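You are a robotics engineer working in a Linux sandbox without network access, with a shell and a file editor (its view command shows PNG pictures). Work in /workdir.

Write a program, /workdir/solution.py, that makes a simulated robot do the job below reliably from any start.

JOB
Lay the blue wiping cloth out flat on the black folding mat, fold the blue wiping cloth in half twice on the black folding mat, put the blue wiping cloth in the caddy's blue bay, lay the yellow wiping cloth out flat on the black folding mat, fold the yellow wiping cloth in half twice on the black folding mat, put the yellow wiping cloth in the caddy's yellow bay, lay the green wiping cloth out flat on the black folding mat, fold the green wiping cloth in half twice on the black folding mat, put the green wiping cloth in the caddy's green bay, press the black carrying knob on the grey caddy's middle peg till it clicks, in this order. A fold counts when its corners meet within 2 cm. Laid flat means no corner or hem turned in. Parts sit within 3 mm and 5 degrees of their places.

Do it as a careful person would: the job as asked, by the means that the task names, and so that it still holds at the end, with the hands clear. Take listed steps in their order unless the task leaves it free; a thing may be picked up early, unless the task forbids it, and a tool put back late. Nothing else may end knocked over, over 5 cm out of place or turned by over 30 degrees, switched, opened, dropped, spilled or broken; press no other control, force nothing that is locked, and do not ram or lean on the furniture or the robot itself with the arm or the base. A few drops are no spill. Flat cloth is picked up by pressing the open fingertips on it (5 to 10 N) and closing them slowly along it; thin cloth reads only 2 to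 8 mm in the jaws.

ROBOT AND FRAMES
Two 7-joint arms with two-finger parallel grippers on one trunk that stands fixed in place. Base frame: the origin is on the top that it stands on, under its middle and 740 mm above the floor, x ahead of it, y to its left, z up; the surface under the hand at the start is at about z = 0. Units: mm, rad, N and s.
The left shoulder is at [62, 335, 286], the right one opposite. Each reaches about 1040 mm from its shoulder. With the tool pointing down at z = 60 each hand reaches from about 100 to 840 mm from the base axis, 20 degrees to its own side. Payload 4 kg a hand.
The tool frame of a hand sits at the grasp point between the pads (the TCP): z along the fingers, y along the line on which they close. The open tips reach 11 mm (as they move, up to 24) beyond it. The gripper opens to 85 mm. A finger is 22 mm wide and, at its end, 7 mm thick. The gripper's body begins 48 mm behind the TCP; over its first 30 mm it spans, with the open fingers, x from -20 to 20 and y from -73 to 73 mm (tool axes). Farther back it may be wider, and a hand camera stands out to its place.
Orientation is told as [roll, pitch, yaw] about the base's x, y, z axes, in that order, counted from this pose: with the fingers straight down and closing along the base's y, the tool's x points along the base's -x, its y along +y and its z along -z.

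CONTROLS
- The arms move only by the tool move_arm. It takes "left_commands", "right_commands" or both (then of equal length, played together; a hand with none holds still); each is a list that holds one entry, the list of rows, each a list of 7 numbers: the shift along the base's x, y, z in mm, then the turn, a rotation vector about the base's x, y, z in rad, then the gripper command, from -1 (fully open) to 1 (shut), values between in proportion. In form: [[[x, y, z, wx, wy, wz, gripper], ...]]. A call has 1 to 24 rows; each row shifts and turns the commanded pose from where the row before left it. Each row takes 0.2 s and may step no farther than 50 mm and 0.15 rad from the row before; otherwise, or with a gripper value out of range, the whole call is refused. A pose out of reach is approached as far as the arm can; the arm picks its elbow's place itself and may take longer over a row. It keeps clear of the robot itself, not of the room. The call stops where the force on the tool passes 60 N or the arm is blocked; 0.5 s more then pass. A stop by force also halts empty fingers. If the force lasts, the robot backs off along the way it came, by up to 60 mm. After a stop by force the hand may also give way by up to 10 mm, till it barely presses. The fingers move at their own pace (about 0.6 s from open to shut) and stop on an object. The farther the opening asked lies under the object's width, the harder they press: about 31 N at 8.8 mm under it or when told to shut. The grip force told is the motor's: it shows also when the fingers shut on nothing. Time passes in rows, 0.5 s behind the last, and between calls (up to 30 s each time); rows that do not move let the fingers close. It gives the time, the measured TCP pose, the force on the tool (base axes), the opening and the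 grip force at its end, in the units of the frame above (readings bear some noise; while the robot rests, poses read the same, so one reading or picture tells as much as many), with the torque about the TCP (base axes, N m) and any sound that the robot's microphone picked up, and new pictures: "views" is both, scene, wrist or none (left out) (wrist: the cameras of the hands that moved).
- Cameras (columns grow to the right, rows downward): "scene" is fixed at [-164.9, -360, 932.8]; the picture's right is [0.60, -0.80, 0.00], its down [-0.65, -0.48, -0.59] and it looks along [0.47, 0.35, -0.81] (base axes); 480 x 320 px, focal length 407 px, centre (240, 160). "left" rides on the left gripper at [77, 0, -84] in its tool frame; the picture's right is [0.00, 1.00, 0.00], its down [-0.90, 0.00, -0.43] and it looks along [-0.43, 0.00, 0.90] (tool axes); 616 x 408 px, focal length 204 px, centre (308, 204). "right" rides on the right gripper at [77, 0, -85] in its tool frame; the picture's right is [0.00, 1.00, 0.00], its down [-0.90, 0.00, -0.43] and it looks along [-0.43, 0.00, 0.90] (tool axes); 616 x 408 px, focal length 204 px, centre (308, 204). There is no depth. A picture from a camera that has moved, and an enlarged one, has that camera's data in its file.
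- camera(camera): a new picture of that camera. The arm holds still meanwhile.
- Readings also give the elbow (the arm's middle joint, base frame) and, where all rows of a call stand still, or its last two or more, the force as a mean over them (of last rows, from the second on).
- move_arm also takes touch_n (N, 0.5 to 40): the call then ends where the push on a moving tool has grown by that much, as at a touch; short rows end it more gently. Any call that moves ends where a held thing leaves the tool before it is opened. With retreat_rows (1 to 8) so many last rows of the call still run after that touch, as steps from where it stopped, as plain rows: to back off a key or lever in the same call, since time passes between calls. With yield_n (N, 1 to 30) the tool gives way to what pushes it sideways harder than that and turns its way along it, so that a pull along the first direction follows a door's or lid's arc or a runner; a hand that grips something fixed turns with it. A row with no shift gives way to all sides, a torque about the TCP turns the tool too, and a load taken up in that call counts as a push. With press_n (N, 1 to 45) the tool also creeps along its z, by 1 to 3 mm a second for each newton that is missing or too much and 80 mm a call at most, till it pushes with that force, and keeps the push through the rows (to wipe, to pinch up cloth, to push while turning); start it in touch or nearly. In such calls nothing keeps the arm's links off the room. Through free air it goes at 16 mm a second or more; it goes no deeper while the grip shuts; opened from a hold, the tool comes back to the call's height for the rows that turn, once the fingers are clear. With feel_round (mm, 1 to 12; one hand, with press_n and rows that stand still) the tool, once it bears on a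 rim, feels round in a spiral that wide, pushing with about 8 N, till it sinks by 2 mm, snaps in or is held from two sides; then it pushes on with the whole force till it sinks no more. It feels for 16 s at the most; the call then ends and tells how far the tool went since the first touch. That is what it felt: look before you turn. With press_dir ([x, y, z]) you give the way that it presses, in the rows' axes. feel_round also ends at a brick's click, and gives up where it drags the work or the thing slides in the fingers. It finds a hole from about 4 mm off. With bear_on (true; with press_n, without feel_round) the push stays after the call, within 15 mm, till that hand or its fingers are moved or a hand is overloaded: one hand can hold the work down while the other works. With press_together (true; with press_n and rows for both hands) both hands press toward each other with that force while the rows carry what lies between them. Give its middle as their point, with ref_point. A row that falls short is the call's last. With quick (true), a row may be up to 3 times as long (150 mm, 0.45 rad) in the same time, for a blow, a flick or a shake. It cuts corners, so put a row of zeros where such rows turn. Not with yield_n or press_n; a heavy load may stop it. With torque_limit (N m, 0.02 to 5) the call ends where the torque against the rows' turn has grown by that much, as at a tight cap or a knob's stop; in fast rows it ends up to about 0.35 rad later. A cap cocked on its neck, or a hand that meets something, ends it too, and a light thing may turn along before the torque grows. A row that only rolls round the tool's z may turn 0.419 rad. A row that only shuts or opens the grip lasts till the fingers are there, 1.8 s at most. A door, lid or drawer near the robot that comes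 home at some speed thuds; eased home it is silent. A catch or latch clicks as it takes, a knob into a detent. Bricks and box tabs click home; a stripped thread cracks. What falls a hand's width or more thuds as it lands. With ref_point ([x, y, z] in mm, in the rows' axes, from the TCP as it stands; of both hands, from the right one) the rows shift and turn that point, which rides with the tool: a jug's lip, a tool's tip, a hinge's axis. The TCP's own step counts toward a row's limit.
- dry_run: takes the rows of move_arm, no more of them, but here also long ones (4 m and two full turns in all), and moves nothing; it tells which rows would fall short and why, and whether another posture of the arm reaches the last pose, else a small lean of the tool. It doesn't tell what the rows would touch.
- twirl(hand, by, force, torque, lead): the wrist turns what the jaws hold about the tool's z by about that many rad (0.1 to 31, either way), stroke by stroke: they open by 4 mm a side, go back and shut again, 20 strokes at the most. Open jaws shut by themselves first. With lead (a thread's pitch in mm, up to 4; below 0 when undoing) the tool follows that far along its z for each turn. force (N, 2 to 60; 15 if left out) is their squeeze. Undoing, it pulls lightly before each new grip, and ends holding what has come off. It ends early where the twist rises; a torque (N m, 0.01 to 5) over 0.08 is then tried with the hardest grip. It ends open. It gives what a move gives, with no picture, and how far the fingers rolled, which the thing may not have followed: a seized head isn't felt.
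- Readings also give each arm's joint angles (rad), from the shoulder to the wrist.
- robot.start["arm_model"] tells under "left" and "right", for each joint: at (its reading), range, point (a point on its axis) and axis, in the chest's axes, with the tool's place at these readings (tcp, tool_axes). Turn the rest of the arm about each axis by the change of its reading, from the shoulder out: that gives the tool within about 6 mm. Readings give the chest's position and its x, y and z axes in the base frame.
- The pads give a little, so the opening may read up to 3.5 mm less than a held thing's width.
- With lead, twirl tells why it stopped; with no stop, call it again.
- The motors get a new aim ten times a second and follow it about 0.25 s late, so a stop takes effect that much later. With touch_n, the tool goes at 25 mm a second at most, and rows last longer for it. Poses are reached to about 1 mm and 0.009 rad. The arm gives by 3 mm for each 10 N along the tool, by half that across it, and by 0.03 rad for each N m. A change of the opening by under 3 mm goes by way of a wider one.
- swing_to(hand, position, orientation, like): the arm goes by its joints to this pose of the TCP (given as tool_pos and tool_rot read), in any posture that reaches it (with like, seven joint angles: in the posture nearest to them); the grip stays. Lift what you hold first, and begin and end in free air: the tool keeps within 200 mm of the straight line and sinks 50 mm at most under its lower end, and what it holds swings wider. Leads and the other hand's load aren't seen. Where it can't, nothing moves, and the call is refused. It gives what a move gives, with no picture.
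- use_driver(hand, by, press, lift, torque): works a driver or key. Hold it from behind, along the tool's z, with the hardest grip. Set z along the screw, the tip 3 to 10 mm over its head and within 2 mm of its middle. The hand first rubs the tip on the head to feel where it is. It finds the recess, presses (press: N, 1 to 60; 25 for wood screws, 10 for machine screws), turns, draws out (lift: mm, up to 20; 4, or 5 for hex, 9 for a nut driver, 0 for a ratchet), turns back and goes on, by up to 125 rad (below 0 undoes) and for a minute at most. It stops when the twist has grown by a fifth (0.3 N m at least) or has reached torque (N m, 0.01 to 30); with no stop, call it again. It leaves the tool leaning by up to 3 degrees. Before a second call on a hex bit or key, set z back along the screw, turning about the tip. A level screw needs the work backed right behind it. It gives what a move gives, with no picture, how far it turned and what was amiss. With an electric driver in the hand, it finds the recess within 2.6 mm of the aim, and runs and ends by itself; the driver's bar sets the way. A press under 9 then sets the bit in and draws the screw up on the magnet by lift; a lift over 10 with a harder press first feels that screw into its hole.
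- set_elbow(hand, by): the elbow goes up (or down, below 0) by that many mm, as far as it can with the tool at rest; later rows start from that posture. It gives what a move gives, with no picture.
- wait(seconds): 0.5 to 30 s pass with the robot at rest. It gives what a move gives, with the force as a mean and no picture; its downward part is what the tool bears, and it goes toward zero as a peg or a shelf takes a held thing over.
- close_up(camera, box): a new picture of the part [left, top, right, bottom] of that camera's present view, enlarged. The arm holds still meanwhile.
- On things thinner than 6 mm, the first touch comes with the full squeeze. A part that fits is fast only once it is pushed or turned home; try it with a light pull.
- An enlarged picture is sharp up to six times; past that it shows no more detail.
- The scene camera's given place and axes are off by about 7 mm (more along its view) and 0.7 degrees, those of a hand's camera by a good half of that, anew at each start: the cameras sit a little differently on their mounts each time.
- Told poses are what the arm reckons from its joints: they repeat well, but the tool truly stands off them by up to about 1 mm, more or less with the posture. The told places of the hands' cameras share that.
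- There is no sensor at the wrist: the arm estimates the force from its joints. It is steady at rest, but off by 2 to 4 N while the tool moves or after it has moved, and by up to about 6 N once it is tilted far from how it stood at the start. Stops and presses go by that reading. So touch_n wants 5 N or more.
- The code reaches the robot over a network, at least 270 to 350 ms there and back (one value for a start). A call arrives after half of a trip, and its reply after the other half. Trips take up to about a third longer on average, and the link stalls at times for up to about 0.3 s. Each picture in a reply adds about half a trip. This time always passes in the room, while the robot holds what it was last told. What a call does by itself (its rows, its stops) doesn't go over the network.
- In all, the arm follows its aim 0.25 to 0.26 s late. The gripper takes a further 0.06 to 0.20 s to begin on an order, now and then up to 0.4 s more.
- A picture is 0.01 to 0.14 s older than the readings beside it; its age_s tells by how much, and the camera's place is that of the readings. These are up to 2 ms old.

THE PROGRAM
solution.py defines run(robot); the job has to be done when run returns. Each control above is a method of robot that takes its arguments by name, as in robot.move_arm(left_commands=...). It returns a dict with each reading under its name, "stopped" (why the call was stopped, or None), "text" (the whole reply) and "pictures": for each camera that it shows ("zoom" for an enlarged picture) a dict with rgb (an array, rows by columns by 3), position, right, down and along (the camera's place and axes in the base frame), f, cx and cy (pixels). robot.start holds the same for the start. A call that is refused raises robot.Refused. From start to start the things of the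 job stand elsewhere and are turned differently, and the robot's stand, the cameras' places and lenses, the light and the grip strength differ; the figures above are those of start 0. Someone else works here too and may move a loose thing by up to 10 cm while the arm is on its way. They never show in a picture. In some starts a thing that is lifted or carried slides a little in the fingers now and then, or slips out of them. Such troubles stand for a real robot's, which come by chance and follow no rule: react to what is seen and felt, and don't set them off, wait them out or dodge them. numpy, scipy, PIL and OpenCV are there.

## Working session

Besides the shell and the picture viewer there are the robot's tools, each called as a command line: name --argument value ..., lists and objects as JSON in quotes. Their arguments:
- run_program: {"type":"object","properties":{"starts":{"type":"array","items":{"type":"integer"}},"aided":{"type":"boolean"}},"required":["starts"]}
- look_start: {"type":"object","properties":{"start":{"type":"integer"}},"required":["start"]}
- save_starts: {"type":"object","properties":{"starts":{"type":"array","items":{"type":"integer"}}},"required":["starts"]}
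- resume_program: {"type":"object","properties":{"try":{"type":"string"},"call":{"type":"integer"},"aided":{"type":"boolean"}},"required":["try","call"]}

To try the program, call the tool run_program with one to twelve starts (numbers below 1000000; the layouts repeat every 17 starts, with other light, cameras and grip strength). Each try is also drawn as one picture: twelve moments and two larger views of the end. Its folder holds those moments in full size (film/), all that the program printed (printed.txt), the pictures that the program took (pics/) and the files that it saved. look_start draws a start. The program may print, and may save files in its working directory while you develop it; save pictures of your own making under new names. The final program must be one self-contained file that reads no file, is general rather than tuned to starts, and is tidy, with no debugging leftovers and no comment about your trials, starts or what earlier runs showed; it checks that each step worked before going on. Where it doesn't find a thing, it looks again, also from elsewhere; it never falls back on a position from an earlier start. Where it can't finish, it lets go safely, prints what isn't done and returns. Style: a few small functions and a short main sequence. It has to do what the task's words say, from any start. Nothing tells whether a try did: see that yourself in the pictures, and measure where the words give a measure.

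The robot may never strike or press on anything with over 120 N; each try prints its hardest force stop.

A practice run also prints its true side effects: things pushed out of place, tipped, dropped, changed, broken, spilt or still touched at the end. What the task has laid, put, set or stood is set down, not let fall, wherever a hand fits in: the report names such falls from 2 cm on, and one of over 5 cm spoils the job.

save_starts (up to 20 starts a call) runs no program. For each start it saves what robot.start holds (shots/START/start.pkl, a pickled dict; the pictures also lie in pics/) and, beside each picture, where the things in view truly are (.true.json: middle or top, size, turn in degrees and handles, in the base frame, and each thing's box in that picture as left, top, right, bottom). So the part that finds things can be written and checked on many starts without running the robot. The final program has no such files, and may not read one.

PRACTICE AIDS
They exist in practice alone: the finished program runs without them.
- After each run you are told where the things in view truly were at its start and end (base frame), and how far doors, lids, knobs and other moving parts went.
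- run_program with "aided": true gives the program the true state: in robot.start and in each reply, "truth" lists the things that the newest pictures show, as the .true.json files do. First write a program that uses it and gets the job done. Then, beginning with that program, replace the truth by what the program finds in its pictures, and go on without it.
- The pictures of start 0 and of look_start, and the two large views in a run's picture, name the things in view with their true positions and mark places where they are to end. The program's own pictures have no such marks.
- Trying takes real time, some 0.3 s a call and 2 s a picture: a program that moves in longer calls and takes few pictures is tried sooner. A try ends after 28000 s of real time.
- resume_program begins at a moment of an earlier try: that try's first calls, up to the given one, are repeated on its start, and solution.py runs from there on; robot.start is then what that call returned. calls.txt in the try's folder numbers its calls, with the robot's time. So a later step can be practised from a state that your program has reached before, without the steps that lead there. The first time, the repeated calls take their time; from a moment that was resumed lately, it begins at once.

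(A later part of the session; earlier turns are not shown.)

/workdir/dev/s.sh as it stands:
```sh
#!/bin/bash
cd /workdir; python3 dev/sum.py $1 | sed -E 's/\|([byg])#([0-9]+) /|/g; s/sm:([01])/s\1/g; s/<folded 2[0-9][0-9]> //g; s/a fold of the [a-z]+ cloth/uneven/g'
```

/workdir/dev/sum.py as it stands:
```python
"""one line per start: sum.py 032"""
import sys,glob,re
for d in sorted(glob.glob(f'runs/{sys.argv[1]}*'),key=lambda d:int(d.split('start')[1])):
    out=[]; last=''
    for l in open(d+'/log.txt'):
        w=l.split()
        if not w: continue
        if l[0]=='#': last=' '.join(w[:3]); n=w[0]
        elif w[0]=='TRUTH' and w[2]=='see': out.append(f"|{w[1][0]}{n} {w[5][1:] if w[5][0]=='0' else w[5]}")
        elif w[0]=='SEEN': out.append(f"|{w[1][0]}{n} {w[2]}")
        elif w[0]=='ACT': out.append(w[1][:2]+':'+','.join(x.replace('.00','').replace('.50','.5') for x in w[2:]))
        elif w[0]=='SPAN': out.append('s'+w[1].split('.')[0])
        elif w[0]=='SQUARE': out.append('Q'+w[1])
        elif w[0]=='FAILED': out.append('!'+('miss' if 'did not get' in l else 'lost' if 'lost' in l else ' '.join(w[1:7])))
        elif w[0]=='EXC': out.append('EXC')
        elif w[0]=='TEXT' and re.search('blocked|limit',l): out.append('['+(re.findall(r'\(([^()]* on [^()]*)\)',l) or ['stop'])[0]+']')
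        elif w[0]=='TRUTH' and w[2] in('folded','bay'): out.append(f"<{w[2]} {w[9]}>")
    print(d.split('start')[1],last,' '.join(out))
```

run_program --starts '[58,57,54,65,52,53,60,55,59,62,63,64]' --aided true

```text
start 58: the program ran to its end; ended at 808 s after 324 calls; force stops 0; side effects: none; picture: runs/103_start58/film.png
truly, at the start (base frame, mm): blue wiping cloth middle [342.0, -68.0, 16.0], its own corners [[394.0, 14.0, 3.0], [400.0, -107.0, 4.0], [337.0, -195.0, 3.0], [310.0, -10.0, 3.0]], 41% lying open; black folding mat top [360.0, -95.0, 2.0], turned -90.0 degrees; caddy's blue bay top [278.0, 165.0, 4.0], turned -90.0 degrees; yellow wiping cloth middle [242.0, -366.0, 15.0], its own corners [[189.0, -378.0, 14.0], [237.0, -451.0, 1.0], [284.0, -270.0, 1.0], [160.0, -277.0, 1.0]], 39% lying open; caddy's yellow bay top [278.0, 330.0, 4.0], turned -90.0 degrees; green wiping cloth middle [507.0, -389.0, 16.0], its own corners [[385.0, -335.0, 3.0], [544.0, -330.0, 1.0], [587.0, -367.0, 1.0], [547.0, -503.0, 7.0]], 39% lying open; caddy's green bay top [443.0, 165.0, 4.0], turned -90.0 degrees; black carrying knob middle [475.0, 313.0, 29.0], turned -21.0 degrees; hairnet box middle [670.0, -460.0, 35.0], turned -87.0 degrees; hand paste tin middle [670.0, -260.0, 30.0], turned -90.0 degrees; glove box middle [670.0, 140.0, 30.0], turned -93.0 degrees; swab box middle [670.0, -70.0, 23.0], turned -91.0 degrees; grey caddy middle [360.0, 248.0, 27.0], turned -90.0 degrees
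truly, at the end (base frame, mm): blue wiping cloth middle [352.0, -20.0, 5.0], its own corners [[314.0, 36.0, 12.0], [319.0, 40.0, 9.0], [302.0, 57.0, 3.0], [301.0, 53.0, 3.0]], 29% lying open; black folding mat top [360.0, -95.0, 2.0], turned -90.0 degrees; yellow wiping cloth middle [242.0, -366.0, 15.0], its own corners [[189.0, -378.0, 14.0], [237.0, -451.0, 1.0], [284.0, -270.0, 1.0], [160.0, -277.0, 1.0]], 39% lying open; green wiping cloth middle [507.0, -389.0, 16.0], its own corners [[385.0, -335.0, 3.0], [544.0, -330.0, 1.0], [587.0, -367.0, 1.0], [547.0, -503.0, 7.0]], 39% lying open; caddy's green bay top [443.0, 165.0, 4.0], turned -90.0 degrees; black carrying knob middle [475.0, 313.0, 29.0], turned -21.0 degrees; swab box middle [670.0, -70.0, 23.0], turned -91.0 degrees; glove box middle [670.0, 140.0, 30.0], turned -93.0 degrees; grey caddy middle [360.0, 248.0, 27.0], turned -90.0 degrees; hand paste tin middle [670.0, -260.0, 30.0], turned -90.0 degrees

start 57: the program ran to its end; ended at 806 s after 336 calls; force stops 0; side effects: none; picture: runs/103_start57/film.png
truly, at the start (base frame, mm): blue wiping cloth middle [374.0, -57.0, 20.0], its own corners [[415.0, 31.0, 3.0], [406.0, -72.0, 3.0], [375.0, -175.0, 3.0], [318.0, -11.0, 22.0]], 32% lying open; black folding mat top [360.0, -95.0, 2.0], turned -90.0 degrees; caddy's blue bay top [278.0, 165.0, 4.0], turned -90.0 degrees; yellow wiping cloth middle [275.0, -389.0, 15.0], its own corners [[225.0, -398.0, 25.0], [237.0, -458.0, 1.0], [407.0, -368.0, 4.0], [226.0, -275.0, 5.0]], 43% lying open; caddy's yellow bay top [278.0, 330.0, 4.0], turned -90.0 degrees; green wiping cloth middle [492.0, -421.0, 14.0], its own corners [[391.0, -338.0, 1.0], [535.0, -395.0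, 1.0], [592.0, -435.0, 1.0], [520.0, -530.0, 7.0]], 40% lying open; caddy's green bay top [443.0, 165.0, 4.0], turned -90.0 degrees; black carrying knob middle [474.0, 357.0, 29.0], turned -14.0 degrees; glove box middle [670.0, 140.0, 30.0], turned -93.0 degrees; swab box middle [670.0, -70.0, 23.0], turned -91.0 degrees; hand paste tin middle [670.0, -260.0, 30.0], turned -90.0 degrees; hairnet box middle [670.0, -460.0, 35.0], turned -87.0 degrees; grey caddy middle [360.0, 248.0, 27.0], turned -90.0 degrees
truly, at the end (base frame, mm): blue wiping cloth middle [357.0, -13.0, 7.0], its own corners [[303.0, 44.0, 7.0], [313.0, 48.0, 17.0], [314.0, 55.0, 12.0], [300.0, 44.0, 7.0]], 26% lying open; black folding mat top [360.0, -95.0, 2.0], turned -90.0 degrees; yellow wiping cloth middle [275.0, -389.0, 15.0], its own corners [[225.0, -398.0, 25.0], [237.0, -458.0, 1.0], [407.0, -368.0, 4.0], [226.0, -275.0, 5.0]], 43% lying open; green wiping cloth middle [492.0, -421.0, 14.0], its own corners [[391.0, -338.0, 1.0], [535.0, -395.0, 1.0], [592.0, -435.0, 1.0], [520.0, -530.0, 7.0]], 40% lying open; caddy's green bay top [443.0, 165.0, 4.0], turned -90.0 degrees; black carrying knob middle [474.0, 357.0, 29.0], turned -14.0 degrees; swab box middle [670.0, -70.0, 23.0], turned -91.0 degrees; glove box middle [670.0, 140.0, 30.0], turned -93.0 degrees; grey caddy middle [360.0, 248.0, 27.0], turned -90.0 degrees; hand paste tin middle [670.0, -260.0, 30.0], turned -90.0 degrees

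start 54: the program ran to its end; ended at 804 s after 318 calls; force stops 0; side effects: none; picture: runs/103_start54/film.png
truly, at the start (base frame, mm): blue wiping cloth middle [322.0, -119.0, 16.0], its own corners [[384.0, -26.0, 3.0], [365.0, -140.0, 3.0], [355.0, -238.0, 11.0], [269.0, -97.0, 3.0]], 41% lying open; black folding mat top [360.0, -95.0, 2.0], turned -90.0 degrees; caddy's blue bay top [278.0, 165.0, 4.0], turned -90.0 degrees; yellow wiping cloth middle [280.0, -384.0, 17.0], its own corners [[225.0, -385.0, 19.0], [236.0, -473.0, 1.0], [383.0, -318.0, 1.0], [223.0, -278.0, 1.0]], 41% lying open; caddy's yellow bay top [278.0, 330.0, 4.0], turned -90.0 degrees; green wiping cloth middle [486.0, -381.0, 21.0], its own corners [[454.0, -296.0, 1.0], [549.0, -347.0, 1.0], [562.0, -432.0, 1.0], [461.0, -483.0, 9.0]], 29% lying open; caddy's green bay top [443.0, 165.0, 4.0], turned -90.0 degrees; black carrying knob middle [442.0, 233.0, 29.0], turned 84.0 degrees; hairnet box middle [670.0, -460.0, 35.0], turned -87.0 degrees; hand paste tin middle [670.0, -260.0, 30.0], turned -90.0 degrees; grey caddy middle [360.0, 248.0, 27.0], turned -90.0 degrees; swab box middle [670.0, -70.0, 23.0], turned -91.0 degrees; glove box middle [670.0, 140.0, 30.0], turned -93.0 degrees
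truly, at the end (base frame, mm): blue wiping cloth middle [333.0, -31.0, 6.0], its own corners [[291.0, 25.0, 12.0], [264.0, 26.0, 3.0], [266.0, 27.0, 3.0], [285.0, 13.0, 13.0]], 28% lying open; black folding mat top [360.0, -95.0, 2.0], turned -90.0 degrees; caddy's blue bay top [278.0, 165.0, 4.0], turned -90.0 degrees; yellow wiping cloth middle [280.0, -384.0, 17.0], its own corners [[225.0, -385.0, 19.0], [236.0, -473.0, 1.0], [383.0, -318.0, 1.0], [223.0, -278.0, 1.0]], 41% lying open; caddy's yellow bay top [278.0, 330.0, 4.0], turned -90.0 degrees; green wiping cloth middle [486.0, -381.0, 21.0], its own corners [[454.0, -296.0, 1.0], [549.0, -347.0, 1.0], [562.0, -432.0, 1.0], [461.0, -483.0, 9.0]], 29% lying open; caddy's green bay top [443.0, 165.0, 4.0], turned -90.0 degrees; black carrying knob middle [442.0, 233.0, 29.0], turned 84.0 degrees; grey caddy middle [360.0, 248.0, 27.0], turned -90.0 degrees; glove box middle [670.0, 140.0, 30.0], turned -93.0 degrees; swab box middle [670.0, -70.0, 23.0], turned -91.0 degrees; hand paste tin middle [670.0, -260.0, 30.0], turned -90.0 degrees

start 65: the program ran to its end; ended at 802 s after 340 calls; force stops 0; side effects: none; picture: runs/103_start65/film.png
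truly, at the start (base frame, mm): blue wiping cloth middle [319.0, -78.0, 17.0], its own corners [[386.0, 1.0, 3.0], [354.0, -95.0, 3.0], [305.0, -214.0, 31.0], [276.0, -33.0, 3.0]], 40% lying open; black folding mat top [310.0, -95.0, 2.0], turned -90.0 degrees; yellow wiping cloth middle [195.0, -398.0, 15.0], its own corners [[142.0, -400.0, 20.0], [166.0, -466.0, 1.0], [321.0, -356.0, 1.0], [161.0, -288.0, 2.0]], 39% lying open; caddy's yellow bay top [228.0, 330.0, 4.0], turned -90.0 degrees; green wiping cloth middle [449.0, -397.0, 16.0], its own corners [[330.0, -329.0, 1.0], [484.0, -328.0, 1.0], [545.0, -393.0, 1.0], [457.0, -519.0, 7.0]], 41% lying open; caddy's green bay top [393.0, 165.0, 4.0], turned -90.0 degrees; black carrying knob middle [490.0, 304.0, 26.0], turned -108.0 degrees; glove box middle [620.0, 140.0, 30.0], turned -93.0 degrees; swab box middle [620.0, -70.0, 23.0], turned -91.0 degrees; hand paste tin middle [620.0, -260.0, 30.0], turned -90.0 degrees; hairnet box middle [620.0, -460.0, 35.0], turned -87.0 degrees; grey caddy middle [310.0, 248.0, 27.0], turned -90.0 degrees
truly, at the end (base frame, mm): blue wiping cloth middle [330.0, -30.0, 5.0], its own corners [[266.0, 39.0, 7.0], [267.0, 38.0, 6.0], [288.0, 22.0, 8.0], [294.0, 26.0, 9.0]], 30% lying open; black folding mat top [310.0, -95.0, 2.0], turned -90.0 degrees; caddy's blue bay top [228.0, 165.0, 4.0], turned -90.0 degrees; yellow wiping cloth middle [195.0, -398.0, 15.0], its own corners [[142.0, -400.0, 20.0], [166.0, -466.0, 1.0], [321.0, -356.0, 1.0], [161.0, -288.0, 2.0]], 39% lying open; green wiping cloth middle [449.0, -397.0, 16.0], its own corners [[330.0, -329.0, 1.0], [484.0, -328.0, 1.0], [545.0, -393.0, 1.0], [457.0, -519.0, 7.0]], 41% lying open; caddy's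 green bay top [393.0, 165.0, 4.0], turned -90.0 degrees; black carrying knob middle [490.0, 304.0, 26.0], turned -108.0 degrees; grey caddy middle [310.0, 248.0, 27.0], turned -90.0 degrees; glove box middle [620.0, 140.0, 30.0], turned -93.0 degrees; swab box middle [620.0, -70.0, 23.0], turned -91.0 degrees; hand paste tin middle [620.0, -260.0, 30.0], turned -90.0 degrees

start 52: the program ran to its end; ended at 817 s after 307 calls; force stops 0; side effects: none; picture: runs/103_start52/film.png
truly, at the start (base frame, mm): blue wiping cloth middle [320.0, -89.0, 16.0], its own corners [[371.0, 7.0, 3.0], [373.0, -112.0, 3.0], [341.0, -197.0, 3.0], [272.0, -44.0, 3.0]], 39% lying open; black folding mat top [360.0, -95.0, 2.0], turned -90.0 degrees; caddy's blue bay top [278.0, 165.0, 4.0], turned -90.0 degrees; yellow wiping cloth middle [267.0, -334.0, 15.0], its own corners [[207.0, -348.0, 19.0], [225.0, -423.0, 1.0], [404.0, -295.0, 3.0], [227.0, -215.0, 5.0]], 47% lying open; caddy's yellow bay top [278.0, 330.0, 4.0], turned -90.0 degrees; green wiping cloth middle [524.0, -372.0, 15.0], its own corners [[413.0, -299.0, 1.0], [554.0, -318.0, 1.0], [620.0, -348.0, 1.0], [540.0, -496.0, 4.0]], 41% lying open; caddy's green bay top [443.0, 165.0, 4.0], turned -90.0 degrees; black carrying knob middle [480.0, 316.0, 29.0], turned -41.0 degrees; hairnet box middle [670.0, -460.0, 35.0], turned -87.0 degrees; glove box middle [670.0, 140.0, 30.0], turned -93.0 degrees; swab box middle [670.0, -70.0, 23.0], turned -91.0 degrees; hand paste tin middle [670.0, -260.0, 30.0], turned -90.0 degrees; grey caddy middle [360.0, 248.0, 27.0], turned -90.0 degrees
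truly, at the end (base frame, mm): blue wiping cloth middle [355.0, -80.0, 4.0], its own corners [[243.0, 37.0, 3.0], [475.0, 34.0, 11.0], [476.0, -203.0, 3.0], [232.0, -197.0, 3.0]], 96% lying open; black folding mat top [360.0, -95.0, 2.0], turned -90.0 degrees; caddy's blue bay top [278.0, 165.0, 4.0], turned -90.0 degrees; yellow wiping cloth middle [333.0, -415.0, 18.0], its own corners [[302.0, -356.0, 7.0], [340.0, -398.0, 18.0], [442.0, -504.0, 12.0], [344.0, -342.0, 1.0]], 29% lying open; caddy's yellow bay top [278.0, 330.0, 4.0], turned -90.0 degrees; green wiping cloth middle [524.0, -372.0, 15.0], its own corners [[413.0, -299.0, 1.0], [554.0, -318.0, 1.0], [620.0, -348.0, 1.0], [540.0, -496.0, 4.0]], 41% lying open; caddy's green bay top [443.0, 165.0, 4.0], turned -90.0 degrees; black carrying knob middle [480.0, 316.0, 29.0], turned -41.0 degrees; grey caddy middle [360.0, 248.0, 27.0], turned -90.0 degrees; glove box middle [670.0, 140.0, 30.0], turned -93.0 degrees; swab box middle [670.0, -70.0, 23.0], turned -91.0 degrees

start 53: the program ran to its end; ended at 829 s after 354 calls; force stops 0; side effects: none; picture: runs/103_start53/film.png
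truly, at the start (base frame, mm): blue wiping cloth middle [280.0, -46.0, 16.0], its own corners [[321.0, 49.0, 3.0], [348.0, -71.0, 3.0], [271.0, -175.0, 3.0], [228.0, -1.0, 3.0]], 44% lying open; black folding mat top [310.0, -95.0, 2.0], turned -90.0 degrees; caddy's blue bay top [228.0, 165.0, 4.0], turned -90.0 degrees; yellow wiping cloth middle [206.0, -341.0, 14.0], its own corners [[164.0, -367.0, 1.0], [208.0, -448.0, 1.0], [286.0, -234.0, 3.0], [117.0, -258.0, 1.0]], 42% lying open; caddy's yellow bay top [228.0, 330.0, 4.0], turned -90.0 degrees; green wiping cloth middle [438.0, -369.0, 21.0], its own corners [[358.0, -324.0, 1.0], [479.0, -340.0, 1.0], [525.0, -390.0, 1.0], [451.0, -471.0, 9.0]], 28% lying open; caddy's green bay top [393.0, 165.0, 4.0], turned -90.0 degrees; black carrying knob middle [403.0, 284.0, 29.0], turned 61.0 degrees; glove box middle [620.0, 140.0, 30.0], turned -93.0 degrees; swab box middle [620.0, -70.0, 23.0], turned -91.0 degrees; hand paste tin middle [620.0, -260.0, 30.0], turned -90.0 degrees; grey caddy middle [310.0, 248.0, 27.0], turned -90.0 degrees; hairnet box middle [620.0, -460.0, 35.0], turned -87.0 degrees
truly, at the end (base frame, mm): blue wiping cloth middle [382.0, -24.0, 7.0], its own corners [[381.0, 59.0, 4.0], [381.0, 59.0, 3.0], [354.0, 48.0, 12.0], [365.0, 51.0, 11.0]], 28% lying open; black folding mat top [310.0, -95.0, 2.0], turned -90.0 degrees; caddy's blue bay top [228.0, 165.0, 4.0], turned -90.0 degrees; yellow wiping cloth middle [206.0, -341.0, 14.0], its own corners [[164.0, -367.0, 1.0], [208.0, -448.0, 1.0], [286.0, -234.0, 3.0], [117.0, -258.0, 1.0]], 42% lying open; caddy's yellow bay top [228.0, 330.0, 4.0], turned -90.0 degrees; green wiping cloth middle [438.0, -369.0, 21.0],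 its own corners [[358.0, -324.0, 1.0], [479.0, -340.0, 1.0], [525.0, -390.0, 1.0], [451.0, -471.0, 9.0]], 28% lying open; caddy's green bay top [393.0, 165.0, 4.0], turned -90.0 degrees; black carrying knob middle [403.0, 284.0, 29.0], turned 61.0 degrees; swab box middle [620.0, -70.0, 23.0], turned -91.0 degrees; glove box middle [620.0, 140.0, 30.0], turned -93.0 degrees; hand paste tin middle [620.0, -260.0, 30.0], turned -90.0 degrees; grey caddy middle [310.0, 248.0, 27.0], turned -90.0 degrees; hairnet box middle [620.0, -460.0, 35.0], turned -87.0 degrees

start 60: the program ran to its end; ended at 806 s after 332 calls; force stops 0; side effects: none; picture: runs/103_start60/film.png
truly, at the start (base frame, mm): blue wiping cloth middle [348.0, -61.0, 18.0], its own corners [[416.0, 16.0, 3.0], [400.0, -90.0, 3.0], [339.0, -179.0, 9.0], [314.0, -16.0, 3.0]], 39% lying open; black folding mat top [360.0, -95.0, 2.0], turned -90.0 degrees; caddy's blue bay top [278.0, 165.0, 4.0], turned -90.0 degrees; yellow wiping cloth middle [266.0, -385.0, 14.0], its own corners [[183.0, -419.0, 16.0], [220.0, -466.0, 1.0], [388.0, -343.0, 1.0], [211.0, -273.0, 1.0]], 42% lying open; caddy's yellow bay top [278.0, 330.0, 4.0], turned -90.0 degrees; green wiping cloth middle [461.0, -359.0, 18.0], its own corners [[383.0, -287.0, 31.0], [505.0, -300.0, 1.0], [546.0, -341.0, 1.0], [501.0, -475.0, 5.0]], 34% lying open; caddy's green bay top [443.0, 165.0, 4.0], turned -90.0 degrees; black carrying knob middle [424.0, 351.0, 29.0], turned 86.0 degrees; hand paste tin middle [670.0, -260.0, 30.0], turned -90.0 degrees; hairnet box middle [670.0, -460.0, 35.0], turned -87.0 degrees; glove box middle [670.0, 140.0, 30.0], turned -93.0 degrees; swab box middle [670.0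, -70.0, 23.0], turned -91.0 degrees; grey caddy middle [360.0, 248.0, 27.0], turned -90.0 degrees
truly, at the end (base frame, mm): blue wiping cloth middle [354.0, -24.0, 4.0], its own corners [[303.0, 25.0, 9.0], [309.0, 30.0, 6.0], [308.0, 57.0, 4.0], [309.0, 51.0, 3.0]], 29% lying open; black folding mat top [360.0, -95.0, 2.0], turned -90.0 degrees; yellow wiping cloth middle [266.0, -385.0, 14.0], its own corners [[183.0, -419.0, 16.0], [220.0, -466.0, 1.0], [388.0, -343.0, 1.0], [211.0, -273.0, 1.0]], 42% lying open; caddy's yellow bay top [278.0, 330.0, 4.0], turned -90.0 degrees; green wiping cloth middle [461.0, -359.0, 18.0], its own corners [[385.0, -286.0, 33.0], [505.0, -300.0, 1.0], [546.0, -341.0, 1.0], [502.0, -475.0, 5.0]], 34% lying open; caddy's green bay top [443.0, 165.0, 4.0], turned -90.0 degrees; black carrying knob middle [424.0, 351.0, 29.0], turned 86.0 degrees; swab box middle [670.0, -70.0, 23.0], turned -91.0 degrees; glove box middle [670.0, 140.0, 30.0], turned -93.0 degrees; grey caddy middle [360.0, 248.0, 27.0], turned -90.0 degrees; hand paste tin middle [670.0, -260.0, 30.0], turned -90.0 degrees

start 55: the program ran to its end; ended at 814 s after 355 calls; force stops 0; side effects: none; picture: runs/103_start55/film.png
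truly, at the start (base frame, mm): blue wiping cloth middle [321.0, -76.0, 17.0], its own corners [[392.0, 8.0, 3.0], [364.0, -102.0, 3.0], [343.0, -204.0, 13.0], [273.0, -27.0, 3.0]], 40% lying open; black folding mat top [360.0, -95.0, 2.0], turned -90.0 degrees; caddy's blue bay top [278.0, 165.0, 4.0], turned -90.0 degrees; yellow wiping cloth middle [217.0, -337.0, 19.0], its own corners [[188.0, -364.0, 1.0], [214.0, -433.0, 18.0], [307.0, -278.0, 1.0], [160.0, -270.0, 3.0]], 32% lying open; caddy's yellow bay top [278.0, 330.0, 4.0], turned -90.0 degrees; green wiping cloth middle [513.0, -357.0, 15.0], its own corners [[385.0, -339.0, 1.0], [531.0, -296.0, 1.0], [593.0, -326.0, 1.0], [586.0, -456.0, 8.0]], 40% lying open; caddy's green bay top [443.0, 165.0, 4.0], turned -90.0 degrees; black carrying knob middle [472.0, 371.0, 29.0], turned -171.0 degrees; glove box middle [670.0, 140.0, 30.0], turned -93.0 degrees; swab box middle [670.0, -70.0, 23.0], turned -91.0 degrees; hand paste tin middle [670.0, -260.0, 30.0], turned -90.0 degrees; hairnet box middle [670.0, -460.0, 35.0], turned -87.0 degrees; grey caddy middle [360.0, 248.0, 27.0], turned -90.0 degrees
truly, at the end (base frame, mm): blue wiping cloth middle [352.0, -25.0, 5.0], its own corners [[301.0, 54.0, 8.0], [300.0, 49.0, 6.0], [324.0, 37.0, 8.0], [334.0, 42.0, 5.0]], 30% lying open; black folding mat top [360.0, -95.0, 2.0], turned -90.0 degrees; caddy's blue bay top [278.0, 165.0, 4.0], turned -90.0 degrees; yellow wiping cloth middle [217.0, -337.0, 19.0], its own corners [[188.0, -364.0, 1.0], [214.0, -433.0, 18.0], [307.0, -278.0, 1.0], [160.0, -270.0, 3.0]], 32% lying open; caddy's yellow bay top [278.0, 330.0, 4.0], turned -90.0 degrees; green wiping cloth middle [513.0, -357.0, 15.0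], its own corners [[385.0, -339.0, 1.0], [531.0, -296.0, 1.0], [593.0, -326.0, 1.0], [586.0, -456.0, 8.0]], 40% lying open; caddy's green bay top [443.0, 165.0, 4.0], turned -90.0 degrees; black carrying knob middle [472.0, 371.0, 29.0], turned -171.0 degrees; grey caddy middle [360.0, 248.0, 27.0], turned -90.0 degrees; swab box middle [670.0, -70.0, 23.0], turned -91.0 degrees; glove box middle [670.0, 140.0, 30.0], turned -93.0 degrees

start 59: the program ran to its end; ended at 813 s after 347 calls; force stops 0; side effects: none; picture: runs/103_start59/film.png
truly, at the start (base frame, mm): blue wiping cloth middle [361.0, -55.0, 16.0], its own corners [[411.0, 36.0, 3.0], [421.0, -78.0, 3.0], [356.0, -182.0, 3.0], [312.0, -21.0, 3.0]], 44% lying open; black folding mat top [360.0, -95.0, 2.0], turned -90.0 degrees; caddy's blue bay top [278.0, 165.0, 4.0], turned -90.0 degrees; yellow wiping cloth middle [262.0, -342.0, 20.0], its own corners [[208.0, -341.0, 13.0], [224.0, -433.0, 9.0], [354.0, -282.0, 1.0], [231.0, -246.0, 1.0]], 35% lying open; caddy's yellow bay top [278.0, 330.0, 4.0], turned -90.0 degrees; green wiping cloth middle [489.0, -428.0, 15.0], its own corners [[395.0, -331.0, 2.0], [531.0, -386.0, 1.0], [581.0, -450.0, 1.0], [477.0, -552.0, 5.0]], 41% lying open; caddy's green bay top [443.0, 165.0, 4.0], turned -90.0 degrees; black carrying knob middle [510.0, 385.0, 29.0], turned -56.0 degrees; grey caddy middle [360.0, 248.0, 27.0], turned -90.0 degrees; glove box middle [670.0, 140.0, 30.0], turned -93.0 degrees; hairnet box middle [670.0, -460.0, 35.0], turned -87.0 degrees; swab box middle [670.0, -70.0, 23.0], turned -91.0 degrees; hand paste tin middle [670.0, -260.0, 30.0], turned -90.0 degrees
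truly, at the end (base frame, mm): blue wiping cloth middle [334.0, -26.0, 5.0], its own corners [[277.0, 33.0, 4.0], [278.0, 31.0, 3.0], [276.0, 28.0, 5.0], [283.0, 32.0, 5.0]], 26% lying open; black folding mat top [360.0, -95.0, 2.0], turned -90.0 degrees; caddy's blue bay top [278.0, 165.0, 4.0], turned -90.0 degrees; yellow wiping cloth middle [262.0, -342.0, 20.0], its own corners [[208.0, -341.0, 13.0], [223.0, -433.0, 9.0], [354.0, -282.0, 1.0], [231.0, -246.0, 1.0]], 35% lying open; caddy's yellow bay top [278.0, 330.0, 4.0], turned -90.0 degrees; green wiping cloth middle [489.0, -428.0, 15.0], its own corners [[395.0, -331.0, 2.0], [531.0, -386.0, 1.0], [581.0, -450.0, 1.0], [477.0, -552.0, 5.0]], 41% lying open; caddy's green bay top [443.0, 165.0, 4.0], turned -90.0 degrees; black carrying knob middle [510.0, 385.0, 29.0], turned -56.0 degrees; grey caddy middle [360.0, 248.0, 27.0], turned -90.0 degrees; glove box middle [670.0, 140.0, 30.0], turned -93.0 degrees; swab box middle [670.0, -70.0, 23.0], turned -91.0 degrees; hand paste tin middle [670.0, -260.0, 30.0], turned -90.0 degrees

start 62: the program ran to its end; ended at 803 s after 323 calls; force stops 0; side effects: none; picture: runs/103_start62/film.png
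truly, at the start (base frame, mm): blue wiping cloth middle [344.0, -61.0, 17.0], its own corners [[392.0, 33.0, 3.0], [395.0, -99.0, 4.0], [367.0, -183.0, 7.0], [296.0, -14.0, 3.0]], 40% lying open; black folding mat top [360.0, -95.0, 2.0], turned -90.0 degrees; caddy's blue bay top [278.0, 165.0, 4.0], turned -90.0 degrees; yellow wiping cloth middle [272.0, -370.0, 14.0], its own corners [[187.0, -371.0, 1.0], [208.0, -444.0, 1.0], [371.0, -325.0, 1.0], [228.0, -249.0, 5.0]], 46% lying open; caddy's yellow bay top [278.0, 330.0, 4.0], turned -90.0 degrees; green wiping cloth middle [501.0, -436.0, 15.0], its own corners [[388.0, -363.0, 1.0], [531.0, -388.0, 1.0], [592.0, -434.0, 1.0], [510.0, -556.0, 7.0]], 39% lying open; caddy's green bay top [443.0, 165.0, 4.0], turned -90.0 degrees; black carrying knob middle [423.0, 280.0, 29.0], turned -14.0 degrees; grey caddy middle [360.0, 248.0, 27.0], turned -90.0 degrees; glove box middle [670.0, 140.0, 30.0], turned -93.0 degrees; hairnet box middle [670.0, -460.0, 35.0], turned -87.0 degrees; hand paste tin middle [670.0, -260.0, 30.0], turned -90.0 degrees; swab box middle [670.0, -70.0, 23.0], turned -91.0 degrees
truly, at the end (base frame, mm): blue wiping cloth middle [334.0, -23.0, 5.0], its own corners [[273.0, 43.0, 3.0], [273.0, 39.0, 3.0], [293.0, 36.0, 7.0], [296.0, 42.0, 5.0]], 29% lying open; black folding mat top [360.0, -95.0, 2.0], turned -90.0 degrees; caddy's blue bay top [278.0, 165.0, 4.0], turned -90.0 degrees; yellow wiping cloth middle [272.0, -370.0, 14.0], its own corners [[187.0, -371.0, 1.0], [208.0, -444.0, 1.0], [371.0, -325.0, 1.0], [228.0, -249.0, 5.0]], 46% lying open; caddy's yellow bay top [278.0, 330.0, 4.0], turned -90.0 degrees; green wiping cloth middle [501.0, -436.0, 15.0],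 its own corners [[388.0, -363.0, 1.0], [531.0, -388.0, 1.0], [592.0, -434.0, 1.0], [510.0, -556.0, 7.0]], 39% lying open; caddy's green bay top [443.0, 165.0, 4.0], turned -90.0 degrees; black carrying knob middle [423.0, 280.0, 29.0], turned -14.0 degrees; swab box middle [670.0, -70.0, 23.0], turned -91.0 degrees; grey caddy middle [360.0, 248.0, 27.0], turned -90.0 degrees; glove box middle [670.0, 140.0, 30.0], turned -93.0 degrees; hand paste tin middle [670.0, -260.0, 30.0], turned -90.0 degrees

start 63: the program ran to its end; ended at 804 s after 310 calls; force stops 0; side effects: none; picture: runs/103_start63/film.png
truly, at the start (base frame, mm): blue wiping cloth middle [322.0, -119.0, 16.0], its own corners [[384.0, -26.0, 3.0], [365.0, -140.0, 3.0], [355.0, -238.0, 11.0], [269.0, -97.0, 3.0]], 41% lying open; black folding mat top [360.0, -95.0, 2.0], turned -90.0 degrees; caddy's blue bay top [278.0, 166.0, 4.0], turned -90.0 degrees; yellow wiping cloth middle [283.0, -373.0, 12.0], its own corners [[241.0, -398.0, 8.0], [246.0, -473.0, 1.0], [379.0, -304.0, 1.0], [217.0, -260.0, 4.0]], 47% lying open; caddy's yellow bay top [278.0, 331.0, 4.0], turned -90.0 degrees; green wiping cloth middle [507.0, -407.0, 16.0], its own corners [[395.0, -330.0, 1.0], [545.0, -373.0, 1.0], [611.0, -416.0, 1.0], [503.0, -520.0, 6.0]], 39% lying open; caddy's green bay top [443.0, 166.0, 4.0], turned -90.0 degrees; black carrying knob middle [417.0, 306.0, 29.0], turned 75.0 degrees; glove box middle [670.0, 140.0, 30.0], turned -93.0 degrees; swab box middle [670.0, -70.0, 23.0], turned -91.0 degrees; grey caddy middle [360.0, 248.0, 27.0], turned -90.0 degrees; hand paste tin middle [670.0, -260.0, 30.0], turned -90.0 degrees
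truly, at the end (base frame, mm): blue wiping cloth middle [371.0, -105.0, 6.0], its own corners [[475.0, -2.0, 18.0], [289.0, -12.0, 3.0], [265.0, -214.0, 26.0], [486.0, -216.0, 11.0]], 87% lying open; black folding mat top [360.0, -95.0, 2.0], turned -90.0 degrees; caddy's blue bay top [278.0, 166.0, 4.0], turned -90.0 degrees; yellow wiping cloth middle [283.0, -373.0, 12.0], its own corners [[241.0, -398.0, 8.0], [246.0, -473.0, 1.0], [379.0, -304.0, 1.0], [217.0, -260.0, 4.0]], 47% lying open; caddy's yellow bay top [278.0, 331.0, 4.0], turned -90.0 degrees; green wiping cloth middle [507.0, -407.0, 16.0], its own corners [[395.0, -330.0, 1.0], [545.0, -373.0, 1.0], [611.0, -416.0, 1.0], [503.0, -520.0, 6.0]], 39% lying open; caddy's green bay top [443.0, 166.0, 4.0], turned -90.0 degrees; black carrying knob middle [417.0, 306.0, 29.0], turned 75.0 degrees; grey caddy middle [360.0, 248.0, 27.0], turned -90.0 degrees; glove box middle [670.0, 140.0, 30.0], turned -93.0 degrees; swab box middle [670.0, -70.0, 23.0], turned -91.0 degrees

start 64: the program ran to its end; ended at 821 s after 309 calls; force stops 0; side effects: none; picture: runs/103_start64/film.png
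truly, at the start (base frame, mm): blue wiping cloth middle [366.0, -52.0, 18.0], its own corners [[398.0, 32.0, 3.0], [431.0, -91.0, 3.0], [403.0, -107.0, 13.0], [326.0, -14.0, 3.0]], 33% lying open; black folding mat top [360.0, -95.0, 2.0], turned -90.0 degrees; caddy's blue bay top [278.0, 165.0, 4.0], turned -90.0 degrees; yellow wiping cloth middle [261.0, -361.0, 15.0], its own corners [[202.0, -364.0, 15.0], [218.0, -454.0, 1.0], [342.0, -287.0, 1.0], [216.0, -246.0, 4.0]], 41% lying open; caddy's yellow bay top [278.0, 330.0, 4.0], turned -90.0 degrees; green wiping cloth middle [476.0, -349.0, 14.0], its own corners [[403.0, -265.0, 5.0], [513.0, -309.0, 1.0], [572.0, -333.0, 1.0], [498.0, -465.0, 6.0]], 37% lying open; caddy's green bay top [443.0, 165.0, 4.0], turned -90.0 degrees; black carrying knob middle [493.0, 373.0, 29.0], turned -53.0 degrees; grey caddy middle [360.0, 248.0, 27.0], turned -90.0 degrees; glove box middle [670.0, 140.0, 30.0], turned -93.0 degrees; hand paste tin middle [670.0, -260.0, 30.0], turned -90.0 degrees; hairnet box middle [670.0, -460.0, 35.0], turned -87.0 degrees; swab box middle [670.0, -70.0, 23.0], turned -91.0 degrees
truly, at the end (base frame, mm): blue wiping cloth middle [333.0, -16.0, 5.0], its own corners [[292.0, 43.0, 9.0], [295.0, 44.0, 9.0], [278.0, 51.0, 4.0], [277.0, 50.0, 3.0]], 28% lying open; black folding mat top [360.0, -95.0, 2.0], turned -90.0 degrees; caddy's blue bay top [278.0, 165.0, 4.0], turned -90.0 degrees; yellow wiping cloth middle [261.0, -361.0, 15.0], its own corners [[202.0, -364.0, 15.0], [218.0, -454.0, 1.0], [342.0, -287.0, 1.0], [216.0, -246.0, 4.0]], 41% lying open; caddy's yellow bay top [278.0, 330.0, 4.0], turned -90.0 degrees; green wiping cloth middle [476.0, -349.0, 14.0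], its own corners [[403.0, -265.0, 5.0], [513.0, -309.0, 1.0], [572.0, -333.0, 1.0], [498.0, -465.0, 6.0]], 37% lying open; caddy's green bay top [443.0, 165.0, 4.0], turned -90.0 degrees; black carrying knob middle [493.0, 373.0, 29.0], turned -53.0 degrees; swab box middle [670.0, -70.0, 23.0], turned -91.0 degrees; grey caddy middle [360.0, 248.0, 27.0], turned -90.0 degrees; glove box middle [670.0, 140.0, 30.0], turned -93.0 degrees; hand paste tin middle [670.0, -260.0, 30.0], turned -90.0 degrees
```

```bash
cd /workdir; cat > dev/t41.py <<'E'
import glob,sys,numpy as np,collections
R=collections.defaultdict(list)
for pat in sys.argv[1:]:
 for d in sorted(glob.glob(f'runs/{pat}*')):
    st=0
    for l in open(d+'/log.txt'):
        w=l.split() or ['']
        if l[0]=='#': n=w[0]
        if 'TRUTH' in l and ' folded ' in l:
            c=np.array(eval(w[3]),float)
            if np.ptp(c[:,1])>150: top=c[:,1]<c[:,1].mean()
            else: c0=c
        if 'ACT stow' in l: st=1; key=w[2]+(min(w[3],'1') if len(w)>3 else ''); g=0
        if st and w[0]=='GRIP': g=w[1][:3]
        if st and w[0]=='FAILED': R[key].append('miss' if 'did not get' in l else 'lost'); st=0
        if st and w[0]=='CLAMP': cl=w[1][:3]
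        if st and 'TRUTH' in l and w[2] in('grip','corner','clamp'):
            c=np.array(eval(w[3]),float); m=c-c0; r=m[top].mean(0)-m[~top].mean(0); b=m[~top].mean(0)
            if w[2]=='grip': r0=r
            if w[2]=='clamp':
                st=0; R[key].append(f'{d[-2:]}g{g}c{cl} B{b[0]:.0f},{b[1]:.0f} r{r0[0]:.0f},{r0[1]:.0f}>{r[0]:.0f},{r[1]:.0f}')
for k in sorted(R): print(k,' | '.join(R[k]))
E
python3 dev/t41.py 103; dev/s.sh 103 | sed -E 's/(<folded [0-9]+> st:[A-E],[0-9] ?(!miss )?)+//g' | cut -c1-700
```

```text
B0 53g1.6c2.5 B2,-3 r1,-2>6,-0 | 53g2.5c2.5 B16,-4 r-2,-8>-4,-4 | 54g2.0c2.3 B14,1 r3,-4>2,-2 | 57g1.6c2.9 B11,2 r0,-0>1,0 | 59g2.5c2.8 B28,-3 r0,-0>-1,-1 | 60g1.6c2.6 B7,2 r0,0>-2,0 | 60g1.9c2.6 B16,6 r0,-0>-2,-1
B1 53g2.8c2.5 B18,-2 r0,-0>-2,1 | 55g1.9c2.2 B23,4 r0,-0>1,0 | 55g2.2c2.2 B38,-4 r0,-0>2,-8 | 55g2.2c2.2 B36,12 r0,-1>2,-3 | 55g2.2c2.2 B18,4 r0,-2>1,-3 | 57g1.9c2.4 B12,4 r1,0>1,0 | 58g2.7c2.4 B8,4 r-2,-6>-2,-6 | 59g2.5c2.5 B10,10 r0,-0>0,-1 | 60g1.6c2.6 B6,6 r-1,0>-3,1 | 60g2.9c2.6 B21,8 r-0,-4>-3,-1 | 65g2.3c2.3 B17,8 r-1,-3>-4,-2
C0 53g2.5c2.5 B10,3 r0,-2>0,-1 | 55g1.9c2.2 B14,10 r0,0>0,0 | 55g1.9c2.2 B10,4 r0,-0>2,-2 | 57g1.9c2.4 B9,2 r0,0>0,-1 | 57g1.6c2.4 B0,4 r-0,0>-0,0 | 58g2.1c2.4 B3,5 r0,-0>0,-1 | 59g1.9c2.5 B18,6 r0,0>0,0 | 60g1.9c2.6 B2,3 r-1,-4>-0,-5 | 60g1.3c1.6 B-27,-6 r-0,0>1,-2 | 62g1.6c2.4 B5,6 r0,-2>5,-1 | 62g1.9c2.4 B2,7 r1,-1>7,-0 | 65g1.5c2.3 B6,2 r2,-0>4,-0 | 65g1.9c2.3 B2,8 r2,-4>8,-3 | 65g1.9c2.3 B2,8 r-0,-2>-0,-2 | 65g1.9c2.3 B11,8 r0,1>-1,0
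C1 53g2.8c2.5 B18,4 r2,-2>2,0 | 53g2.8c2.5 B14,3 r-0,-2>0,-1 | 55g3.0c2.2 B16,4 r-0,-2>0,-4 | 55g2.2c2.2 B6,4 r-0,-2>2,-2 | 57g1.9c2.4 B10,6 r0,-1>0,-2 | 57g2.4c2.4 B14,6 r-0,-0>0,-2 | 58g2.1c2.4 B1,9 r0,-4>4,-4 | 59g1.6c2.5 B1,12 r0,-0>0,-0 | 59g3.1c2.5 B8,6 r-1,0>-1,0 | 60g1.9c2.6 B-4,9 r-3,-8>-0,-8 | 60g1.9c2.6 B16,8 r0,-0>-1,-0 | 62g1.9c2.4 B14,8 r0,0>2,0 | 62g1.6c2.4 B4,7 r0,-0>4,0 | 62g2.4c2.4 B2,4 r0,-2>1,-2 | 63g1.9c2.5 B-2,11 r-0,1>5,-1 | 63g1.9c2.5 B-1,9 r-1,1>3,2 | 63g1.9c2.5 B-2,11 r-1,0>4,-2 | 63g1.9c2.5 B-2,6 r-2,2>4,-2 | 64g2.6c2.6 B4,10 r0,-0>1,-0 | 64g1.9c2.6 B4,6 r0,0>2,0 | 64g2.6c2.6 B4,9 r2,-3>8,-2 | 64g3.2c2.6 B1,4 r-2,-6>3,-4 | 65g2.3c2.3 B1,9 r-6,-9>-4,-7 | 65g1.9c2.3 B10,10 r-1,-2>-1,-3
D0 52g1.6c2.4 B9,0 r2,-2>6,-4 | 54g1.6c2.3 B0,8 r0,0>8,-2 | 55g1.9c3.0 B5,6 r0,-0>14,4 | 57g1.9c2.4 B20,6 r0,0>0,-1 | 58g2.1c2.4 B8,5 r2,-0>6,0 | 58g2.1c2.7 B20,7 r0,0>-8,-4 | 60g1.6c2.6 B2,4 r1,-2>7,-0 | 62g1.6c2.7 B12,1 r0,0>-1,0 | 62g1.6c2.4 B12,-4 r0,0>-2,-2 | 62g1.9c2.4 B2,2 r0,-2>5,0 | lost | 65g1.9c2.7 B16,6 r0,-1>-1,-0
D1 52g1.6c2.4 B-8,8 r0,0>8,-2 | 53g2.8c2.5 B24,6 r-0,0>-7,2 | 53g2.8c2.5 B32,12 r0,-4>-6,-2 | 53g2.8c4.0 B68,12 r-1,-0>-14,8 | 54g1.6c2.9 B13,8 r-1,0>-2,-0 | 57g1.9c2.4 B16,5 r0,0>0,0 | 57g1.9c2.4 B10,8 r0,-0>0,-1 | 58g2.1c2.7 B8,8 r-1,1>0,2 | 59g2.5c2.5 B18,4 r-1,-2>-1,-2 | miss | 59g2.8c2.8 B30,2 r0,0>-4,-4 | 59g2.5c2.5 B18,-1 r0,-0>0,-1 | 60g2.9c2.9 B25,8 r-0,-0>-6,1 | miss | 63g2.5c2.5 B4,16 r2,2>12,-2 | 64g2.9c2.6 B0,10 r-0,-0>4,0 | 65g2.3c2.3 B10,6 r-1,-2>-0,-2
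E0 53g1.9c2.5 B10,4 r0,0>0,0 | 54g2.0c2.3 B3,7 r-1,2>6,-2 | 55g2.2c2.2 B6,0 r1,-4>2,-2 | 55g1.9c2.2 B11,6 r0,0>0,0 | miss | 57g1.6c2.4 B-1,2 r0,0>-0,1 | 57g1.6c2.4 B5,4 r0,-1>-1,-0 | 58g2.4c2.7 B2,2 r-2,-6>1,-2 | 58g2.4c2.7 B6,4 r-0,-4>-1,-3 | 58g2.1c2.7 B14,5 r0,1>-0,0 | 59g1.9c2.5 B12,4 r0,0>-0,0 | lost | 60g1.9c2.9 B12,6 r-0,0>-0,2 | 62g1.6c2.4 B10,3 r0,-0>0,-1 | 62g1.9c2.4 B12,6 r0,0>-0,0 | 62g1.9c2.4 B19,2 r1,0>0,-0 | 63g1.9c2.5 B2,0 r2,-2>7,-4 | 64g2.6c2.9 B3,3 r-0,-2>2,0
E1 52g1.6c2.4 B4,10 r-0,1>11,1 | 53g2.5c2.5 B18,6 r-1,-1>-6,2 | 53g2.5c2.5 B10,5 r0,-2>-4,0 | 54g1.6c2.3 B2,6 r2,-1>12,-0 | 54g2.3c2.9 B1,10 r-0,0>-2,-0 | 55g2.2c3.0 B14,6 r-2,-4>2,-4 | 57g1.9c2.9 B6,1 r1,-2>10,2 | 58g2.4c2.7 B4,4 r0,-1>2,0 | 58g2.4c2.7 B6,6 r-1,-2>0,-2 | 58g2.4c2.7 B13,8 r1,0>0,-0 | 59g2.5c2.5 B15,8 r0,1>0,3 | 59g2.5c2.5 B14,4 r0,0>0,0 | 59g2.5c2.5 B21,12 r0,0>0,0 | 60g2.6c2.9 B6,6 r-0,-0>2,-0 | 62g1.9c2.4 B18,9 r0,0>2,0 | 65g2.3c2.3 B2,5 r-4,-10>-1,-5 | 65g2.7c2.3 B5,6 r-1,-4>2,-2 | 65g1.9c2.7 B11,9 r0,0>8,2
52 #307 [1495] t=816.5 |.39 cl: |.39 li: s191 |.88 Q3 s1 |.87 Q4 s0 |.93 Q4 s1 |.89 Q4 li: s201 |.97 Q4 s0 |.99 Q4 fo:2 <folded 35> <folded 35> !uneven |.29 dr: |.18 dr: |.22 dr: |.33 li: s191 |.44 li: s133 |.87 Q3 li: s195 |.94 Q4 s0 |.99 Q3 s1 |.98 Q3 un:1,11,0 |.96
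53 #354 [1693] t=828.9 |.44 li: s208 |.66 li: s194 |.85 li: s194 |.96 Q2 to:0,15,1 |.95 Q4 s0 |1.00 Q4 fo:2 <folded 9> <folded 16> <folded 15> <folded 18> 
54 #318 [1425] t=804.1 |.41 li: s264 |.36 li: s132 |.70 li: s193 |.97 Q4 s0 |.97 li: s208 |.97 Q4 s1 |.99 Q4 s0 |.97 Q4 fo:2 !uneven |.58 li: s200 |.96 Q3 s1 |.99 Q4 s0 |1.00 Q4 fo:2 <folded 12> <folded 26>
55 #355 [1483] t=813.9 |.40 li: s200 |.72 li: s199 |.94 Q4 s1 |.98 Q4 s0 |.99 Q4 fo:2 <folded 8> <folded 15> <folded 22> <folded 26> <folded 35> <folded 35> !uneven |.30
57 #336 [1654] t=806.3 |.32 li: s199 |.77 li: s196 |.86 Q3 li: s199 |.94 Q4 s1 |.99 Q4 fo:2 <folded 15> <folded 18> 
58 #324 [1619] t=808.2 |.41 li: s216 |.86 Q4 li: s196 |.96 Q3 to:2,13,1 |.97 Q4 s0 |1.00 Q4 fo:2 <folded 20> <folded 26> 
59 #347 [1623] t=812.5 |.44 li: s134 |.71 li: s181 |.94 Q4 s0 |1.00 Q4 fo:2 <folded 5> <folded 12> <folded 4> <folded 4> <folded 7>
60 #332 [1570] t=805.6 |.39 li: s160 |.77 li: s197 |.93 Q2 s0 |.98 Q3 to:2,9,1 |.99 Q4 fo:2 <folded 30> !lost <folded 34> 
62 #323 [1543] t=802.8 |.40 li: s192 |.81 Q2 li: s200 |.94 Q4 s0 |.99 Q4 fo:2 <folded 5> <folded 8> <folded 17> 
63 #310 [1408] t=803.3 |.41 li: s223 |.52 li: s203 |.94 Q4 s1 |.98 Q4 s0 |.98 Q4 fo:2 <folded 25> <folded 43> <folded 43> !uneven |.29 dr: |.24 dr: |.35 li: s165 |.33 li: s150 |.58 li: s146 |.87
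64 #309 [1354] t=820.6 |.33 li: s210 !lost |.32 dr: |.43 li: s146 |.64 li: s153 |.84 li: s198 |.92 Q4 s1 |.92 Q4 s0 |.93 Q4 s1 |.93 Q4 li: s204 |.94 Q4 s1 |.97 Q4 sp:9,0.04 |.97 Q4 fo:2 !lost <folded 10> 
65 #340 [1534] t=801.6 |.40 li: s131 |.68 li: s201 |.90 Q3 s0 |.98 Q4 s1 |.96 Q4 fo:2 <folded 16> <folded 24> <folded 26> <folded 31>
```

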